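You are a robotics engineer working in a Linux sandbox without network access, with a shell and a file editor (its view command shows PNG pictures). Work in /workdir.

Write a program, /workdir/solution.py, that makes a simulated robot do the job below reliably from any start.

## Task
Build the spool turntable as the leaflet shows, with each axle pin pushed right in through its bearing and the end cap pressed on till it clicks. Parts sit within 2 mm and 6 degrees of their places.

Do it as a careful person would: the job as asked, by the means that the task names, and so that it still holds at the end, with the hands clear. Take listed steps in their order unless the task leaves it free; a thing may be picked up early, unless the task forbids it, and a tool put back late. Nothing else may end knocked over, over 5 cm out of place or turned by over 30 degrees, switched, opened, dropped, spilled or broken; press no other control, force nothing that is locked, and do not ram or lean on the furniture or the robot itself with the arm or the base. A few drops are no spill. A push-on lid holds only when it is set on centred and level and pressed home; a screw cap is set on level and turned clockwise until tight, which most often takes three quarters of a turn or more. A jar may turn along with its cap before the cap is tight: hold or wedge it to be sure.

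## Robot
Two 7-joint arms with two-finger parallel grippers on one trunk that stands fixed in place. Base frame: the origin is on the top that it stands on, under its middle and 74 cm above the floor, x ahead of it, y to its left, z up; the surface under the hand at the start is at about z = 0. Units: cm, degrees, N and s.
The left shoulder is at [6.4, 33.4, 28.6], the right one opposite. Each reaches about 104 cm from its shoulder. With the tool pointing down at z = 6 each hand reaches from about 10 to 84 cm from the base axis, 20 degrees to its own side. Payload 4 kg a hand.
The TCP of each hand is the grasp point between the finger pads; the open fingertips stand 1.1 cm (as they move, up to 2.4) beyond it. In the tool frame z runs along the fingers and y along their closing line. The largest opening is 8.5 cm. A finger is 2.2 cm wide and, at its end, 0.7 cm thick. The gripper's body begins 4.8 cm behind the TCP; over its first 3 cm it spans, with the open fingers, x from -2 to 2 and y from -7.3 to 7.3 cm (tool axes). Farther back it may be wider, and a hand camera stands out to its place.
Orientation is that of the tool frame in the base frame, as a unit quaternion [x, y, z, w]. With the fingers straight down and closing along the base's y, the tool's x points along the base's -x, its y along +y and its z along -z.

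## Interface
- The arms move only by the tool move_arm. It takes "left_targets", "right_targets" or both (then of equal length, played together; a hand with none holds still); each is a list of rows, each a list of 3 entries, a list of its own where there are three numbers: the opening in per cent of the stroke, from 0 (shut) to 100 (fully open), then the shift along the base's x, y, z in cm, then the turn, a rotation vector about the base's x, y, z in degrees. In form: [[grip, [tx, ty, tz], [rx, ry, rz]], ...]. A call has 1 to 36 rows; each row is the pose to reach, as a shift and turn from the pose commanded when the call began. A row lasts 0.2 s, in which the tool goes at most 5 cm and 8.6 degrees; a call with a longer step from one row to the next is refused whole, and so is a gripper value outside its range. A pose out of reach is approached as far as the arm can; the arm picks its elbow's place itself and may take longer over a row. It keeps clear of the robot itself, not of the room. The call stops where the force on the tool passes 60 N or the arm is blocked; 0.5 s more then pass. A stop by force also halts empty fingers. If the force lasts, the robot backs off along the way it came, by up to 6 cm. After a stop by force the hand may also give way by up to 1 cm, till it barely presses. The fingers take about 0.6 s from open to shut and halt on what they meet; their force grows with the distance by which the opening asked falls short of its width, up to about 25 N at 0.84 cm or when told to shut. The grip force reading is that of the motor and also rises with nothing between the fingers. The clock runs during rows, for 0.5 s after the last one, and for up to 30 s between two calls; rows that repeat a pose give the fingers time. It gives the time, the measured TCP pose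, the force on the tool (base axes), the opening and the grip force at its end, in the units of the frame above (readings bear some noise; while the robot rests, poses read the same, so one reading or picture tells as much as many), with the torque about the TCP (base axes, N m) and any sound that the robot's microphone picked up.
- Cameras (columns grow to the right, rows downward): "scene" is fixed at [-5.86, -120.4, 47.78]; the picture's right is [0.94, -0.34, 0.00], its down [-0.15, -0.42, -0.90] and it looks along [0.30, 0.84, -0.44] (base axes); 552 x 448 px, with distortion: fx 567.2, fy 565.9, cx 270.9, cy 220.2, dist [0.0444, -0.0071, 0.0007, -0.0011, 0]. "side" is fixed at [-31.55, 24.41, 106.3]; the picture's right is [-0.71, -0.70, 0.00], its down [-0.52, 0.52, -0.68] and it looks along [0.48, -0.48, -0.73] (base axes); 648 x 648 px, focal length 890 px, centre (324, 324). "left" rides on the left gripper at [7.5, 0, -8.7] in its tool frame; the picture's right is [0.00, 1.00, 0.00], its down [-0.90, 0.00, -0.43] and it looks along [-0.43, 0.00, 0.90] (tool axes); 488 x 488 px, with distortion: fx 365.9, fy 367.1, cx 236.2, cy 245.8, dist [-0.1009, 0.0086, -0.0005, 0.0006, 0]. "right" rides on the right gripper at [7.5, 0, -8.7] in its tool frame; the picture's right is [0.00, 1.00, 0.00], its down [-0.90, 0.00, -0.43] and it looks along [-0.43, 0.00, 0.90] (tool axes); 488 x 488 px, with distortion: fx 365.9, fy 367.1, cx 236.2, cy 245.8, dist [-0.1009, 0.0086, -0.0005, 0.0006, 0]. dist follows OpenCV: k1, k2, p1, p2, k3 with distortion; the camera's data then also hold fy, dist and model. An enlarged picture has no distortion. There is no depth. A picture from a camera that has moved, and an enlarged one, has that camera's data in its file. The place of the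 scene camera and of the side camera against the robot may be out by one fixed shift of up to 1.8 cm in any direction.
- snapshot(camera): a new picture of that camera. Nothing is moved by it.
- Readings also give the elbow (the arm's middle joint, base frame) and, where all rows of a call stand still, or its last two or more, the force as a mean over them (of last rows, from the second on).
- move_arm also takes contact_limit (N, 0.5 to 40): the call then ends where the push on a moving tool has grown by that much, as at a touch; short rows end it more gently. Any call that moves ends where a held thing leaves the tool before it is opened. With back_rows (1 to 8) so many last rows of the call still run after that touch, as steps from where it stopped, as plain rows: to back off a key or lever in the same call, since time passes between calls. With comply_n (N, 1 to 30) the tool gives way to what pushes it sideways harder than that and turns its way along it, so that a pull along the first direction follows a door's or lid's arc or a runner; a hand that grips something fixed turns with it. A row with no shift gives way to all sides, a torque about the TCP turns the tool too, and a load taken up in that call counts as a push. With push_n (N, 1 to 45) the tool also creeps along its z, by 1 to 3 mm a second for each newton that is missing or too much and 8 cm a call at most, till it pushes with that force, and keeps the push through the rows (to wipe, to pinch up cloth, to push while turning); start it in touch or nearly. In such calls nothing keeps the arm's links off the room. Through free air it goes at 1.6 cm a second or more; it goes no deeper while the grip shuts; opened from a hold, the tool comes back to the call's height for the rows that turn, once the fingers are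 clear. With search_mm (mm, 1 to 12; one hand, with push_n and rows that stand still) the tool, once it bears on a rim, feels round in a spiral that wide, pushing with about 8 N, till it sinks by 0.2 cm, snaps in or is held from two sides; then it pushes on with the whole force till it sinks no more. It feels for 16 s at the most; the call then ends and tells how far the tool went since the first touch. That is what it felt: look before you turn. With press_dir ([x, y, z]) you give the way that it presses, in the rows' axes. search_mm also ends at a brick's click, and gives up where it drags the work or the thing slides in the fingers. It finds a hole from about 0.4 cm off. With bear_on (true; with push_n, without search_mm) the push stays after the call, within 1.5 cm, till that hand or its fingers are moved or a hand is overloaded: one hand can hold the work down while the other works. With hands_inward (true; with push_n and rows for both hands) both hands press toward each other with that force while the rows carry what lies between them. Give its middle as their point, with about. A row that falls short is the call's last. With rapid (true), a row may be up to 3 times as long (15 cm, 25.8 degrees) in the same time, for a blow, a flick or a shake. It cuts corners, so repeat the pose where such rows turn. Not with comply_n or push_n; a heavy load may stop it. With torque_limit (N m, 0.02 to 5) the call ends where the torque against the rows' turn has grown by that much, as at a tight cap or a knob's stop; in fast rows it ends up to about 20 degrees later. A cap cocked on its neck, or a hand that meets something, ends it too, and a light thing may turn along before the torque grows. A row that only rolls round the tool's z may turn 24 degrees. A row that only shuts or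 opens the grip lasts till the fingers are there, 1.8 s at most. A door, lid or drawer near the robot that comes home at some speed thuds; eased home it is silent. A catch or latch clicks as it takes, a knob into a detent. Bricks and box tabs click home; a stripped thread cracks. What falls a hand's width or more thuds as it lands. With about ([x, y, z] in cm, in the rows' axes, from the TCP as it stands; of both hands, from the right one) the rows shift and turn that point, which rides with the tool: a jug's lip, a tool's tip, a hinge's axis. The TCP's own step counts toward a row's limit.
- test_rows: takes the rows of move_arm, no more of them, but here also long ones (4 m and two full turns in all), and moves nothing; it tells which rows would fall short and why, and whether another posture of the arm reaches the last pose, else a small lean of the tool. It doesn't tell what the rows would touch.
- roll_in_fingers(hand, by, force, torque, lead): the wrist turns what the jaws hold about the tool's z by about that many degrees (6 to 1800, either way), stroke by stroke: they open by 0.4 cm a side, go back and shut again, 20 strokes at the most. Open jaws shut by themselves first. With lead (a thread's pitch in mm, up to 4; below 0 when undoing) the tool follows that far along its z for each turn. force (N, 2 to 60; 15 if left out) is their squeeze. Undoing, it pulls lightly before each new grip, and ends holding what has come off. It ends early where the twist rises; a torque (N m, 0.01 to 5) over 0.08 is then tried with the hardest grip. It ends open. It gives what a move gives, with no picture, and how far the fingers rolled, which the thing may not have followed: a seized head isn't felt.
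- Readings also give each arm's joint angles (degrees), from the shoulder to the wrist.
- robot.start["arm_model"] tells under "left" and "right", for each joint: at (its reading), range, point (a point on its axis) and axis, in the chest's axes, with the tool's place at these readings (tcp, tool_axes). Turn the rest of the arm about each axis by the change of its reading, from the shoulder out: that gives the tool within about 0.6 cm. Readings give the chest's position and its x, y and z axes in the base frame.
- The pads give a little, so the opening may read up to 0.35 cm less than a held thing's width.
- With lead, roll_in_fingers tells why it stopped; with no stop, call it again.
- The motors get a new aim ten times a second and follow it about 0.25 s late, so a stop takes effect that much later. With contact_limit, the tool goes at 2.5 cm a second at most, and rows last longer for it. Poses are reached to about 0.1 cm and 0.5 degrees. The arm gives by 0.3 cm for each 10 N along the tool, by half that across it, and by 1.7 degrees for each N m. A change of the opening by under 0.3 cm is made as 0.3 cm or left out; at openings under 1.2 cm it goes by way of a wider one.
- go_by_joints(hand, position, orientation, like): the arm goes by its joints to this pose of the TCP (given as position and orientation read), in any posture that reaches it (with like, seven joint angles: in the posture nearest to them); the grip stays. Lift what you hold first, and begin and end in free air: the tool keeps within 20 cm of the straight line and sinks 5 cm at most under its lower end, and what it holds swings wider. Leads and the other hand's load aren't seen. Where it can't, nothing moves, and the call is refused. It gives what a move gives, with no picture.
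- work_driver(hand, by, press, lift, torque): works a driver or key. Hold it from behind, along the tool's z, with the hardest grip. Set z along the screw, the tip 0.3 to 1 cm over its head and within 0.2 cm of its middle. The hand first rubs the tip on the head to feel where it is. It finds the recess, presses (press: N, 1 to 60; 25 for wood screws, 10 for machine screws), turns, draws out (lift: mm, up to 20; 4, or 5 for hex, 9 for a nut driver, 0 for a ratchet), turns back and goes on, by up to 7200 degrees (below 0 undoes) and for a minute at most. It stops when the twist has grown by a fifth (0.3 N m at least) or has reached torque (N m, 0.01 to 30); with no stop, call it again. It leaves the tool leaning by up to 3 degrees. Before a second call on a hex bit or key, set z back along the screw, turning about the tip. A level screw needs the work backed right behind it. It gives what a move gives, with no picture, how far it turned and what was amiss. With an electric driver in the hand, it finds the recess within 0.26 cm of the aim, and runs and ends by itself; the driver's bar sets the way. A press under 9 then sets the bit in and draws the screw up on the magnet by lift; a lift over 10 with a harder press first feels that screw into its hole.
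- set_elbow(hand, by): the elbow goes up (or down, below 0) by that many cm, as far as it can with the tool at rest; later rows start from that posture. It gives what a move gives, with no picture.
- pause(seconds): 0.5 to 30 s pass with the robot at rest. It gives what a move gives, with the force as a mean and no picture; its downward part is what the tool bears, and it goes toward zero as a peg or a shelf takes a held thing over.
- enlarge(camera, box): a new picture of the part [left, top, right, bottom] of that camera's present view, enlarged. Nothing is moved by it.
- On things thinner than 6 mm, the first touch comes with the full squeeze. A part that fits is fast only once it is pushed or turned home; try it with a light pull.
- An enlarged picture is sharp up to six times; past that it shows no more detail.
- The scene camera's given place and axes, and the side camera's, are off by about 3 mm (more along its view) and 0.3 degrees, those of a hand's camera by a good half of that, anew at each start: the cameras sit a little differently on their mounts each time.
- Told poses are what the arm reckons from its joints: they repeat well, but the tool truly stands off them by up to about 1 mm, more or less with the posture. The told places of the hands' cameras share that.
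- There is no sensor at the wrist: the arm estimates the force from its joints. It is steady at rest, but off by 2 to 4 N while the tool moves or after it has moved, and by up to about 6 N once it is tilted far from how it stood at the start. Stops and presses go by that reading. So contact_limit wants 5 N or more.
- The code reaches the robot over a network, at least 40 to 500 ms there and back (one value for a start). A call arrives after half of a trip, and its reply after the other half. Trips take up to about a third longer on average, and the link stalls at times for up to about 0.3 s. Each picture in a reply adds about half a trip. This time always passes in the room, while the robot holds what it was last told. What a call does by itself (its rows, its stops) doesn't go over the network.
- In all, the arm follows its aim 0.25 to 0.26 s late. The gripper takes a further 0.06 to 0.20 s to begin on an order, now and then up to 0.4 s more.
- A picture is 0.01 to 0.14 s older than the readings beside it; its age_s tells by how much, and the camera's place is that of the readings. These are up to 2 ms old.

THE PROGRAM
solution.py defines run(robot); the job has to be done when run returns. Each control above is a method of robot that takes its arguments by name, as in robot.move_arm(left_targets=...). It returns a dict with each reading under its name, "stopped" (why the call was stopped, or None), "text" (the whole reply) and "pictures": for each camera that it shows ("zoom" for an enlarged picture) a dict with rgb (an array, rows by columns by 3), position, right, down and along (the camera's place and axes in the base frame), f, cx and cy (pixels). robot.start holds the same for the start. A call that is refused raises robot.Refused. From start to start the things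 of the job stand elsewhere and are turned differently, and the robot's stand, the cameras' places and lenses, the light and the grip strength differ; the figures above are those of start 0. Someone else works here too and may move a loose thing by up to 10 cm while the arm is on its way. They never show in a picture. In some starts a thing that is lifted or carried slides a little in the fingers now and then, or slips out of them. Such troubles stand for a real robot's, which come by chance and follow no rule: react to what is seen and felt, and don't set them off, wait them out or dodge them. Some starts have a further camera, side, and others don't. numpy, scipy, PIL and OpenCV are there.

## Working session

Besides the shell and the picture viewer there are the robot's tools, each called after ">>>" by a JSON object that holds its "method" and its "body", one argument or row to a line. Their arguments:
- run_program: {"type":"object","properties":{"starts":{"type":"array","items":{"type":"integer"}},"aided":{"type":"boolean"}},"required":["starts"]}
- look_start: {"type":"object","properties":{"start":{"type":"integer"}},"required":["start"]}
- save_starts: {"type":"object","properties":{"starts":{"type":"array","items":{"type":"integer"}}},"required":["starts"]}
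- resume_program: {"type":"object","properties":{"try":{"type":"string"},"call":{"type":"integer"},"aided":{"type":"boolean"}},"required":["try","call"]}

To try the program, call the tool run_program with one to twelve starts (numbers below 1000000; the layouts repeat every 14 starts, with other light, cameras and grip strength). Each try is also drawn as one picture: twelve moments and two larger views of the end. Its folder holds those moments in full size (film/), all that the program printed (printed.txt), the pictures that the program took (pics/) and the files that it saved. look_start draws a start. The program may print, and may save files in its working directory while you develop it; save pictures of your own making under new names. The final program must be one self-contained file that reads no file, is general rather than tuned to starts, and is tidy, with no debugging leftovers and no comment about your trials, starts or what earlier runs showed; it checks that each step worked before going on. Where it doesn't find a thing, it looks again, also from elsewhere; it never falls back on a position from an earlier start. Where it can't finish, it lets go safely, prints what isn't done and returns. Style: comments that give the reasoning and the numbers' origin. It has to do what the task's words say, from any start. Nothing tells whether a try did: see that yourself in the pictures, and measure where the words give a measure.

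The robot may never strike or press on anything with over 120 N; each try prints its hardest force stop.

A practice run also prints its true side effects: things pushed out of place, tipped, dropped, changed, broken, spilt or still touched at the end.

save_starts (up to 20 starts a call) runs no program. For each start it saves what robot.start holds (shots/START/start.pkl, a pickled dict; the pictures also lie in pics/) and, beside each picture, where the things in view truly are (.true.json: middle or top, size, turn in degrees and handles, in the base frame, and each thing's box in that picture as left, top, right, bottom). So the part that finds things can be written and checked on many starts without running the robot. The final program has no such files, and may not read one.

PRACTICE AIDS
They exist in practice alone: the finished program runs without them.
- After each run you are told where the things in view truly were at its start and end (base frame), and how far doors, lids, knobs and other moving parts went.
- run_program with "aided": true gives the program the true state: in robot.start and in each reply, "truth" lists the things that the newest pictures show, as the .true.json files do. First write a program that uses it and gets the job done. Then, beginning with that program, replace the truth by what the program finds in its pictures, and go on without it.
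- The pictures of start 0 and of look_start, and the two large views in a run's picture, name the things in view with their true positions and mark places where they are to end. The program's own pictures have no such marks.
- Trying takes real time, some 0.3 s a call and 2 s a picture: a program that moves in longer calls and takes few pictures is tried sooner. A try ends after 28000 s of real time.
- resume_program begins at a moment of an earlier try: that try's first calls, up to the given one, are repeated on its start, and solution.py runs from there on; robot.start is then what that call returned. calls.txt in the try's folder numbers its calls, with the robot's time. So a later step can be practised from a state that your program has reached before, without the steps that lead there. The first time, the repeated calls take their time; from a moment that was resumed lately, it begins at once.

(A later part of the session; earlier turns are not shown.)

```bash
cd /workdir && ls && cat build.sh py && wc -l src/*.py && cat src/1_geo.py src/2_shapes.py
```

```text
build.sh
dims.py
exp
lib.py
mont.py
pics
plotlay.py
py
runs
shots
show.py
solution.py
src
start0
t
truths.py
vt.py
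#!/bin/bash
cd /workdir; cat src/[1-9]_*.py > lib.py
#!/bin/bash
cd /workdir; ./build.sh; PYTHONPATH=$PYTHONPATH:/workdir exec python3 "$@"
   95 src/1_geo.py
  148 src/2_shapes.py
  169 src/3_vision.py
  105 src/4_map.py
  158 src/5_arm.py
  260 src/6_plan.py
   76 src/dev0.py
 1011 total
import copy
from functools import lru_cache

import cv2
import numpy as np
from scipy import ndimage
from scipy.spatial import ConvexHull
from scipy.spatial.transform import Rotation

# ----------------------------------------------------------------------------------------------
# Geometry. Lengths are in cm, angles in degrees, poses are 4 x 4 matrices in the base frame.
# ----------------------------------------------------------------------------------------------

X, Y, Z = np.eye(3)
norm = np.linalg.norm


def unit(v):
    return v / max(norm(v), 1e-9)


def heading(angle):
    """The level direction at that angle from x."""
    return np.array([np.cos(np.radians(angle)), np.sin(np.radians(angle)), 0.0])


def azimuth(v):
    return np.degrees(np.arctan2(v[..., 1], v[..., 0]))


def wrap(angle):
    return (angle + 180.0) % 360.0 - 180.0


def angle_between(a, b):
    return np.degrees(np.arccos(np.clip(unit(a) @ unit(b), -1, 1)))


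def turn(axis, angle):
    """Rotation matrix about a unit axis (Rodrigues' formula)."""
    x, y, z = axis
    k = np.array([[0, -z, y], [z, 0, -x], [-y, x, 0]])
    return np.eye(3) + np.sin(np.radians(angle)) * k + (1 - np.cos(np.radians(angle))) * k @ k


def rotation_vector(rotation):
    return Rotation.from_matrix(rotation).as_rotvec(degrees=True)


def pose(position=(0, 0, 0), rotation=None):
    result = np.eye(4)
    result[:3, 3] = position
    if rotation is not None:
        result[:3, :3] = rotation
    return result


def place_of(frame):
    return frame[:3, 3]


def inverse(frame):
    return pose(-frame[:3, :3].T @ frame[:3, 3], frame[:3, :3].T)


def shifted(frame, shift):
    return pose(place_of(frame) + shift, frame[:3, :3])


def apply(frame, points):
    return np.asarray(points) @ frame[:3, :3].T + frame[:3, 3]


def level_distance(a, b):
    return np.hypot(a[0] - b[0], a[1] - b[1])


def tool_rotation(yaw, pitch=0.0, roll=0.0):
    """Fingers down, the camera looking toward `yaw`. A pitch above 0 points the fingers that way too."""
    return turn(Z, yaw) @ turn(X, roll) @ turn(Y, -pitch) @ np.diag([-1.0, 1.0, -1.0])


def tool_angles(frame):
    """The (yaw, pitch, roll) of tool_rotation that give this pose."""
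    yaw, roll, tip = Rotation.from_matrix(frame[:3, :3] @ np.diag([-1.0, 1.0, -1.0])).as_euler('ZXY', degrees=True)
    return np.array([yaw, -tip, roll])


def straight(start, end, step, turn_step=6.0):
    """Poses from just after start to end, no more than step and turn_step apart."""
    vector = rotation_vector(end[:3, :3] @ start[:3, :3].T)
    shift = place_of(end) - place_of(start)
    count = int(max(norm(shift) / step, norm(vector) / turn_step)) + 1
    return [pose(place_of(start) + shift * k, turn(unit(vector), norm(vector) * k) @ start[:3, :3])
            for k in np.arange(1, count + 1) / count]


# ----------------------------------------------------------------------------------------------
# Shapes of the hand and the parts, as unions of convex solids. The sizes are measured in
# enlarged hand-camera pictures; the bearing is a standard 608 (22 x 7 mm, 8 mm bore).
# ----------------------------------------------------------------------------------------------

class Solid:
    """A convex body or a flat patch. `colour` tells its outline from other edges: the colour lies
    inside the outline, or outside it for a hole. With traced=False it only hides other things."""

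    def __init__(self, corners, colour=None, hole=False, traced=True):
        self.corners = np.asarray(corners, float)
        self.colour, self.hole, self.traced = colour, hole, traced
        flat = np.linalg.svd(self.corners - self.corners.mean(0), compute_uv=False)[2] < 1e-6
        self.faces = None if flat else np.unique(ConvexHull(self.corners).equations.round(5), axis=0)
        self.middle = self.corners.mean(0)
        self.radius = norm(self.corners - self.middle, axis=1).max()

    def distance(self, points):
        """How far each point lies outside the body, or a little less near its edges."""
        return (points @ self.faces[:, :3].T + self.faces[:, 3]).max(1)

    def hides(self, points, eye):
        """For each point, whether the line of sight to it runs through the body."""
        if self.faces is None:
            return np.zeros(len(points), bool)
        normals, offsets = self.faces[:, :3], self.faces[:, 3] + 0.02      # grazing doesn't count
        slope = (points - eye) @ normals.T
        crossing = -(normals @ eye + offsets) / np.where(abs(slope) < 1e-9, 1e-9, slope)
        enters = np.where(slope < 0, crossing, 0).max(1)
        leaves = np.where(slope >= 0, crossing, 1).min(1)
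        return enters < np.minimum(leaves, 1)


def rings(*profile, sides=40):
    """Corners of a body of revolution about z, from (radius, height) pairs."""
    angles = np.arange(sides) * 2 * np.pi / sides
    return np.vstack([np.c_[r * np.cos(angles), r * np.sin(angles), np.full(sides, z)] for r, z in profile])


def box(xs, ys, zs):
    return np.array([[x, y, z] for x in xs for y in ys for z in zs], float)


# Base: the origin lies on the table under the post, and x points to the first fork.
BASE_RADIUS, BASE_TOP, SHOULDER_TOP, POST_TOP = 6.1, 0.37, 2.85, 6.0
FORK_RADIUS, FORK_OUTSIDE, AXLE_HEIGHT = 5.0, 5.96, 1.6


def fork_wall(fork, inner, outer):
    corners = []
    for x, r in ((inner, 0.715), (inner + 0.09, 0.805), (outer - 0.09, 0.805), (outer, 0.715)):
        corners += [(x, r * np.cos(a), AXLE_HEIGHT + r * np.sin(a)) for a in np.linspace(0, np.pi, 13)]
        corners += [(x, -r, BASE_TOP), (x, r, BASE_TOP)]
    return Solid(np.array(corners) @ turn(Z, 120 * fork).T)


def fork_hole(fork, radius):
    circle = rings((0.5, 0), sides=24)[:, [2, 0, 1]] + [radius, 0, AXLE_HEIGHT]
    return Solid(circle @ turn(Z, 120 * fork).T)


BASE_DISC = Solid(rings((BASE_RADIUS, 0.12), (BASE_RADIUS, BASE_TOP), sides=64), 'orange')
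FORKS = [fork_wall(k, *wall) for k in range(3) for wall in ((4.05, 4.605), (5.415, FORK_OUTSIDE))]
FORKS += [fork_hole(k, radius) for k in range(3) for radius in (4.05, FORK_OUTSIDE)]
POST = [Solid(rings((0.59, BASE_TOP), (0.59, SHOULDER_TOP), sides=20), traced=False),
        Solid(rings((0.395, SHOULDER_TOP), (0.395, POST_TOP - 0.1), (0.3, POST_TOP), sides=24))]

# The other parts have their axis along z. The bearing is known by its red seals, as its bare steel
# only mirrors what is around. The pin's origin is under its head, and z points to its tip.
SEAL_RADII = 0.584, 0.95
PIN_HEAD, PIN_SHANK = 1.55, 1.95
PLATTER_RADIUS, HUB_RADIUS, HUB_TOP = 6.8, 2.6, 2.2
CAP_HEIGHT = 1.5
SHAPES = {
    'base': [BASE_DISC] + FORKS + POST,
    'bearing': [Solid(rings((1.05, -0.345), (1.1, -0.295), (1.1, 0.295), (1.05, 0.345)))]
    + [Solid(rings((radius, side * 0.34)), 'red', hole=radius == SEAL_RADII[0])
       for radius in SEAL_RADII for side in (-1, 1)],
    'pin': [Solid(rings((0.7, -PIN_HEAD), (0.808, 0.1 - PIN_HEAD), (0.808, 0), sides=6), 'green'),
            Solid(rings((0.375, 0), (0.375, PIN_SHANK - 0.1), (0.275, PIN_SHANK), sides=24), 'green')],
    'platter': [Solid(rings((PLATTER_RADIUS, 0), (PLATTER_RADIUS, 0.4), sides=64)),
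                Solid(rings((HUB_RADIUS, 0.4), (HUB_RADIUS, HUB_TOP)), traced=False),
                Solid(rings((HUB_RADIUS - 0.015, HUB_TOP))), Solid(rings((0.55, HUB_TOP), sides=24))],
    'cap': [Solid(rings((1.06, -0.75), (1.1, -0.71), (1.1, 0.6), (0.95, 0.75)), 'red')],
}

CAMERA_PLACE = np.array([7.5, 0.0, -8.7])
CAMERA_AXES = np.array([Y, unit(np.array([-0.903, 0, -0.43])), unit(np.array([-0.43, 0, 0.903]))])
OPEN = 8.5


def fingertip(width):
    """How far the fingertips stand beyond the TCP: each pad swings on links 5.7 cm long."""
    return 2.42 - 5.7 + np.sqrt(5.7 ** 2 - (width / 2 - 0.6) ** 2)


def hand_corners(width, margin=0.0):
    """The convex pieces of a hand in its tool frame: a pad, its backing and its links on each side,
    then palm, wrist, cable box, camera and camera housing."""
    tip, pad, m = fingertip(width), width / 2, margin
    links = [(pad + 0.15 - m, tip - 3.75 + m), (pad + 1.3, tip - 3.6 + m), (pad + 3.1 + m, tip - 4.3 + m),
             (6.5 + 0.06 * width + m, -7.0), (6.7, -9.0), (0.6 - m, -8.0)]
    finger = [box((-1.1 - m, 1.1 + m), (pad - m, pad + 0.7 + m), (tip - 3.75, tip + m)),
              box((-0.8 - m, 0.8 + m), (pad + 0.7, pad + 1.3 + m), (tip - 3.75, tip - 0.7 + m)),
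              np.array([(side * (m + (1.5 if z > -5 else 2.0)), y, z) for y, z in links for side in (-1, 1)])]
    return finger + [piece * [1, -1, 1] for piece in finger] + [
        box((-2 - m, 2 + m), (-2.4, 2.4), (-10, -4.7 + m)), rings((3.8, -10), (4.6, -33), sides=12),
        box((-5.4, -3), (-1.7, 1.7), (-11.8, -8.1)), box((6.4, 9.7), (-1.5, 1.5), (-11.4, -8.0)),
        box((3, 7.6), (-4.5, 4.5), (-16, -14))]


def hand_solids(width, margin):
    """The pieces that the hand's own camera can see."""
    return [Solid(corners, traced=False) for corners in hand_corners(width, margin)[:7]]


def surface_points(corners, spacing):
    """Points spread over the surface of a convex body."""
    points = []
    for triangle in corners[ConvexHull(corners).simplices]:
        count = int(norm(triangle - np.roll(triangle, 1, 0), axis=1).max() / spacing) + 1
        a, b = np.triu_indices(count + 1)
        points.append(np.c_[a, b - a, count - b] @ triangle / count)
    points = np.vstack(points)
    return np.vstack([corners, points[np.unique(np.rint(points / spacing), axis=0, return_index=True)[1]]])


@lru_cache(maxsize=None)
def hand_points(width):
    """Close together on the fingers, which work among the parts, and wider apart behind them."""
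    spacings = [0.6, 0.8, 1.1] * 2 + [1.0, 2.5, 1.2, 1.2, 1.5]
    return np.vstack([surface_points(*piece) for piece in zip(hand_corners(width), spacings)])


PART_POINTS = {kind: np.vstack([surface_points(solid.corners, 0.8) for solid in shape if solid.faces is not None])
               for kind, shape in SHAPES.items()}

# The bearing rack is screwed to the table: a plate, three slots for standing bearings and a peg.
RACK_SLOTS, RACK_PEG = (-4.75, -0.75, 3.25), 6.65
RACK = [Solid(box((-9.3, 9.3), (-1.5, 1.5), (0, 0.4)))]
RACK += [Solid(box((x - 0.7, x + 0.7), (-0.9, 0.9), (0.4, 1.1))) for x in RACK_SLOTS]

# The robot's own trunk: a foot, a plate over it and a pole that leans back. Each arm stands on a column.
TRUNK = [Solid(rings((4.9, 0), (4.9, 5), (3.8, 9), sides=16)), Solid(box((-11, 6.8), (-2.9, 2.9), (9, 11.5))),
         Solid(np.vstack([box((-2.3, 2.3), (-2.3, 2.3), [11]), box((-16, -2), (-5, 5), [75])]))]
COLUMN = Solid(np.vstack([rings((5.0, 0), (5.0, 75), sides=16), box([-5.8], (-2, 2), (0, 12))]))
```

```bash
cd /workdir && cat src/3_vision.py src/4_map.py
```

```text
# ----------------------------------------------------------------------------------------------
# Pictures, and poses found by laying a shape's outlines onto the edges in a picture.
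# ----------------------------------------------------------------------------------------------

class Picture:
    """An enlarged (so distortion-free) picture of a hand camera, with the pose and opening of the hand."""

    def __init__(self, data, tool, width, mount):
        self.rgb = cv2.GaussianBlur(data['rgb'].astype(np.float32), (0, 0), 0.8)
        self.axes = np.array([data['right'], data['down'], data['along']], float)
        self.eye = apply(tool, mount)
        self.focal, self.centre = data['f'], np.array([data['cx'], data['cy']])
        self.tool, self.width = tool, width
        self.hand = [(solid, tool) for solid in hand_solids(width, 0.06)]

    def project(self, points):
        local = (points - self.eye) @ self.axes.T
        return self.centre + self.focal * local[..., :2] / np.maximum(local[..., 2:], 0.5)

    def on_level(self, pixels, height):
        """Where the lines of sight through these pixels meet a level plane."""
        rays = ((pixels - self.centre) / self.focal) @ self.axes[:2] + self.axes[2]
        return self.eye + rays * ((height - self.eye[2]) / np.minimum(rays[..., 2:], -0.05))

    def scale(self, point):
        """Pixels for each cm at that point."""
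        return self.focal / max((point - self.eye) @ self.axes[2], 1.0)

    def shows(self, pixels, border=3):
        return ((pixels > border) & (pixels < np.array(self.rgb.shape[1::-1]) - 1 - border)).all(-1)

    def colour(self, name):
        """0 to 1 for each pixel. Channel differences are taken against the brightness, so that they
        hold in shade and under a colour cast; each ramp lies midway between the part and its rivals."""
        if name == 'lighter':
            return 2 * np.log(self.rgb.mean(2) + 5)
        red, green, blue = self.rgb.transpose(2, 0, 1) / (self.rgb.max(2) + 10)
        score = {'green': green - np.maximum(red, blue) - 0.12,
                 'red': red - green - 1.5 * np.maximum(green - blue, 0) - 0.15,
                 'orange': np.minimum(red - blue - 0.3, 2 * (green - blue) - 0.15)}[name]
        return np.clip(score / 0.2, 0, 1)

    def blueness(self):
        smooth = cv2.GaussianBlur(self.rgb, (0, 0), 1.0) + 8
        return np.log(smooth[..., 2] / smooth[..., 0])

    def covered_by(self, bodies):
        """The pixels that these (solid, pose) pairs fill, with a border of a few pixels."""
        mask = np.zeros(self.rgb.shape[:2], np.uint8)
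        for solid, frame in bodies:
            corners = apply(frame, solid.corners)
            if ((corners - self.eye) @ self.axes[2]).max() > 1:
                cv2.fillConvexPoly(mask, cv2.convexHull(self.project(corners).astype(np.int32)), 1)
        return cv2.dilate(mask, np.ones((11, 11), np.uint8)) > 0


def sample(image, pixels):
    pixels = pixels.astype(np.float32)
    return cv2.remap(image, pixels[..., 0], pixels[..., 1], cv2.INTER_LINEAR, borderMode=cv2.BORDER_REPLICATE)


def outline(picture, solid, frame, spacing=5.0):
    """Points along the solid's outline as the camera sees it, and their outward normals in the picture."""
    corners = apply(frame, solid.corners)
    pixels = picture.project(corners)
    order = cv2.convexHull(pixels.astype(np.float32), returnPoints=False)[:, 0]
    following = np.roll(order, -1)
    sides = pixels[following] - pixels[order]
    lengths = np.maximum(norm(sides, axis=1), 1e-6)
    ends = np.cumsum(lengths)
    along = np.arange(spacing / 2, ends[-1], max(spacing, ends[-1] / 400))
    side = np.searchsorted(ends, along)
    share = 1 - (ends[side] - along) / lengths[side]
    points = corners[order[side]] + share[:, None] * (corners[following[side]] - corners[order[side]])
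    return points, sides[side][:, ::-1] * [1, -1] / lengths[side, None]


def visible_outlines(picture, shape, frame, others):
    """(solid, points, normals) for what can be seen of the shape. `others` are (solid, pose) in the way."""
    for solid in shape:
        if solid.traced:
            points, normals = outline(picture, solid, frame)
            seen = picture.shows(picture.project(points), 6)
            for other, where in [(s, frame) for s in shape if s is not solid] + list(others):
                back = inverse(where)
                seen[seen] = ~other.hides(apply(back, points[seen]), apply(back, picture.eye))
            if seen.any():
                yield solid, points[seen], normals[seen]


def nearest_edges(picture, pixels, normals, reach, colour):
    """Along each normal, how many pixels away the likeliest edge lies, and how clear it is (0 to 1)."""
    steps = np.arange(-reach - 4, reach + 5)
    lines = pixels[:, None] + steps[:, None] * normals[:, None]
    profile = sample(picture.rgb, lines)
    contrast = norm(profile[:, 2:] - profile[:, :-2], axis=2)[:, 2:-2]
    before, here, after = contrast[:, :-2], contrast[:, 1:-1], contrast[:, 2:]
    clear = np.where((here >= before) & (here > after), here ** 2 / (here ** 2 + 8.0 ** 2), 0)
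    if colour is not None:
        inside = sample(colour, lines)
        clear = clear * np.clip(1.5 * (inside[:, :-8] - inside[:, 8:]), 0, 1)
    steps = steps[4:-4]
    best = (np.arange(len(pixels)), (clear * np.exp(-(steps / reach) ** 2)).argmax(1))
    fraction = 0.5 * (after - before)[best] / np.maximum((2 * here - before - after)[best], 1e-6)
    return steps[best[1]] + np.clip(fraction, -0.5, 0.5), clear[best]


class Fit:
    """A pose, the share of the visible outline that lies on edges, and that outline's length in cm."""

    def __init__(self, frame, support=0.0, length=0.0):
        self.pose, self.support, self.length = frame, support, length


def fit(picture, shape, guess, spread, reach, others=(), axes=np.eye(3)):
    """Refine a pose. `spread` is how far the guess may be off: along the three `axes` in cm, then
    about them in degrees. Edges are sought up to `reach` cm from the outline, then ever nearer."""
    spread = np.array(spread, float)
    scale = picture.scale(place_of(guess))
    colours = {solid.colour: picture.colour(solid.colour) for solid in shape if solid.colour}
    others = picture.hand + list(others)
    change, frame, result = np.zeros(6), guess, Fit(guess)
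    for share in (1, 1, 0.6, 0.35, 0.2, 0.1, 0):
        search = int(max(4, reach * scale * share))
        rows, misses, clarity = [], [], []
        for solid, points, normals in visible_outlines(picture, shape, frame, others):
            colour = colours.get(solid.colour)
            pixels = picture.project(points)
            miss, clear = nearest_edges(picture, pixels, normals, search, 1 - colour if solid.hole else colour)
            # How each point moves along its normal for a shift and a turn of the body.
            gradient = np.array([((picture.project(points + 0.01 * axis) - pixels) * normals).sum(1) / 0.01
                                 for axis in np.eye(3)]).T
            rows.append(np.c_[gradient @ axes, np.radians(np.cross(points - place_of(frame), gradient)) @ axes])
            misses.append(miss)
            clarity.append(clear)
        if not rows:
            return Fit(guess)
        rows, misses, clarity = np.vstack(rows), np.concatenate(misses), np.concatenate(clarity)
        step = np.zeros(6)
        for tolerance in np.geomspace(search, max(search / 5, 0.8), 5):
            weights = clarity / (1 + ((misses - rows @ step) / tolerance) ** 2) ** 2
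            # Neighbouring points share their errors, so each counts as if it were good to 2 px.
            weighted = rows.T * weights / 2.0 ** 2
            step = np.linalg.solve(weighted @ rows + np.diag(spread ** -2), weighted @ misses - change / spread ** 2)
        change = change + step
        vector = axes @ change[3:]
        frame = pose(place_of(guess) + axes @ change[:3], turn(unit(vector), norm(vector)) @ guess[:3, :3])
        matched = (abs(misses - rows @ step) < max(1.5, 0.025 * scale)) & (clarity > 0.25)
        result = Fit(frame, matched.mean(), len(rows) * 5.0 / scale)
    return result


def best_fit(picture, shape, guesses, *arguments):
    return max((fit(picture, shape, guess, *arguments) for guess in guesses), key=lambda f: f.support)


# The light grey side faces of the fully open fingers, in the tool frame.
FINGER_FACES = [Solid(box([1.04], [side * 4.45, side * 4.965], [-2.61, 0.87]), 'lighter') for side in (-1, 1)]


def measure_mount(picture):
    """Where the camera sits on the hand, from where it sees the open fingers; None if they are unclear."""
    bare = copy.copy(picture)
    bare.hand = []
    found = fit(bare, FINGER_FACES, picture.tool, [0.4] * 3 + [0.15] * 3, 0.6, (), picture.tool[:3, :3])
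    error = place_of(found.pose) - place_of(picture.tool)
    return apply(inverse(picture.tool), picture.eye - error) if found.support > 0.7 else None


# ----------------------------------------------------------------------------------------------
# The table from above: where the parts roughly lie, and what else stands in the way.
# ----------------------------------------------------------------------------------------------

CELL = 0.25
GRID = np.stack(np.meshgrid(np.arange(-25, 62, CELL), np.arange(-105, 55, CELL), indexing='ij'), -1)


def cell_of(points):
    index = np.rint((np.asarray(points)[..., :2] - GRID[0, 0]) / CELL).astype(int)
    return np.clip(index[..., 0], 0, GRID.shape[0] - 1), np.clip(index[..., 1], 0, GRID.shape[1] - 1)


def ring_kernel(inner, outer):
    steps = np.arange(-int(outer / CELL), int(outer / CELL) + 1) * CELL
    radius = np.hypot(*np.meshgrid(steps, steps))
    return ((radius >= inner) & (radius <= outer)).astype(np.uint8)


def grown(mask, distance):
    return cv2.dilate(mask.astype(np.uint8), ring_kernel(0, distance)) > 0


class TopView:
    """Counts for each cell of the table how many pictures showed it, and in which colour."""

    def __init__(self):
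        self.seen = np.zeros(GRID.shape[:2], np.float32)
        self.votes = {name: self.seen.copy() for name in ('table', 'grey', 'green', 'red', 'orange')}

    def add(self, picture, table_blueness, in_the_way):
        # Half a cm up is about the middle of the parts, so that they keep their place from all sides.
        points = np.dstack([GRID, np.full(GRID.shape[:2], 0.5)])
        pixels = picture.project(points)
        steep = norm(GRID - picture.eye[:2], axis=2) < 2 * picture.eye[2]
        covered = picture.covered_by(picture.hand + in_the_way).astype(np.float32)
        seen = picture.shows(pixels) & steep & (sample(covered, pixels) == 0)
        colours = {name: picture.colour(name) for name in ('green', 'red', 'orange')}
        plain = np.maximum.reduce(list(colours.values())) < 0.3
        # Grey things are about 0.24 less blue than the table under any light.
        offset = picture.blueness() - table_blueness
        colours['table'] = plain & (abs(offset) < 0.125)
        colours['grey'] = plain & (offset < -0.125) & (offset > -0.5)
        self.seen += seen
        for name, image in colours.items():
            self.votes[name] += seen * sample(image.astype(np.float32), pixels)

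    def share(self, name):
        return self.votes[name] / np.maximum(self.seen, 1)

    def blobs(self, share, smallest, largest, ground=False):
        """The points of each patch of that area (cm2) that has table, or known `ground`, around it,
        the clearest first. That leaves out the leaflets' drawings and bits of other equipment."""
        labels, _ = ndimage.label(share > 0.45)
        areas = np.bincount(labels.ravel()) * CELL ** 2
        found = []
        for label in np.flatnonzero((areas >= smallest) & (areas <= largest)):
            patch = labels == label
            around = grown(patch, 1.75) & ~grown(patch, 0.75) & (self.seen > 0)
            clear = np.maximum(self.share('table'), ground)[around].mean() if around.any() else 0
            if clear > 0.55:
                found.append((clear * share[patch].mean(), GRID[patch]))
        return [points for _, points in sorted(found, key=lambda entry: -entry[0])]

    def disc(self, name, radius):
        """The middle of the best disc of that colour and size with table around it, or None."""
        def mean(colour, kernel):
            def spread(image):
                return cv2.filter2D(image, -1, kernel / kernel.sum(), borderType=cv2.BORDER_CONSTANT)
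            seen = spread(np.minimum(self.seen, 1))
            return np.where(seen > 0.4, spread(self.share(colour)) / np.maximum(seen, 0.4), 0)
        inside = mean(name, ring_kernel(radius - 2.5, radius - 0.25))
        outside = mean('table', ring_kernel(radius + 0.25, radius + 1.5))
        best = np.unravel_index((inside + outside).argmax(), inside.shape)
        return GRID[best] if inside[best] > 0.7 and outside[best] > 0.55 else None

    def rack(self):
        """The pose of the bearing rack, a grey strip of 18.5 x 3 cm, with x toward the flat bearing."""
        for points in self.blobs(self.share('grey') + self.share('red'), 35, 90):
            centre, sides, angle = cv2.minAreaRect(points.astype(np.float32))
            if 17 < max(sides) < 21 and min(sides) < 5:
                along = heading(angle if sides[0] > sides[1] else angle + 90)
                offsets = (points - centre) @ along[:2]
                redness = self.share('red')[cell_of(points)]
                sign = 1 if redness[offsets > 6].sum() > redness[offsets < -6].sum() else -1
                return pose([*centre, 0], turn(Z, azimuth(sign * along)))
        return None

    def obstacle_heights(self, explained):
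        """How high things may be where no picture showed the table, apart from the `explained` cells."""
        # Only what hangs together with the table counts as free: the leaflets have table-blue drawings.
        labels, _ = ndimage.label((self.votes['table'] > 0.6) | explained)
        free = labels == 1 + np.bincount(labels.ravel(), minlength=2)[1:].argmax()
        # Wide unknown areas are the leaflets or what lies past the table. A leaflet is 27 cm high
        # and leans away at 58 degrees, so count up from the last free cell on the robot's side.
        kernel = np.ones((int(8 / CELL) + 1, int(24 / CELL) + 1), np.uint8)
        wide = grown(cv2.morphologyEx((~free).astype(np.uint8), cv2.MORPH_OPEN, kernel), 3.0) & ~free
        rows = np.arange(len(free))[:, None]
        last_free = np.maximum.accumulate(np.where(free, rows, -1), axis=0)
        slope = np.where(last_free < 0, 0, np.minimum(1 + 1.7 * CELL * (rows - last_free), 28))
        # The other equipment on the table is up to 8 cm high. Thin lines are edges and scratches.
        small = cv2.morphologyEx((~free & ~wide).astype(np.uint8), cv2.MORPH_OPEN, ring_kernel(0, 1.25))
        return np.where(wide, slope, 9.0 * small).astype(np.float32)
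```

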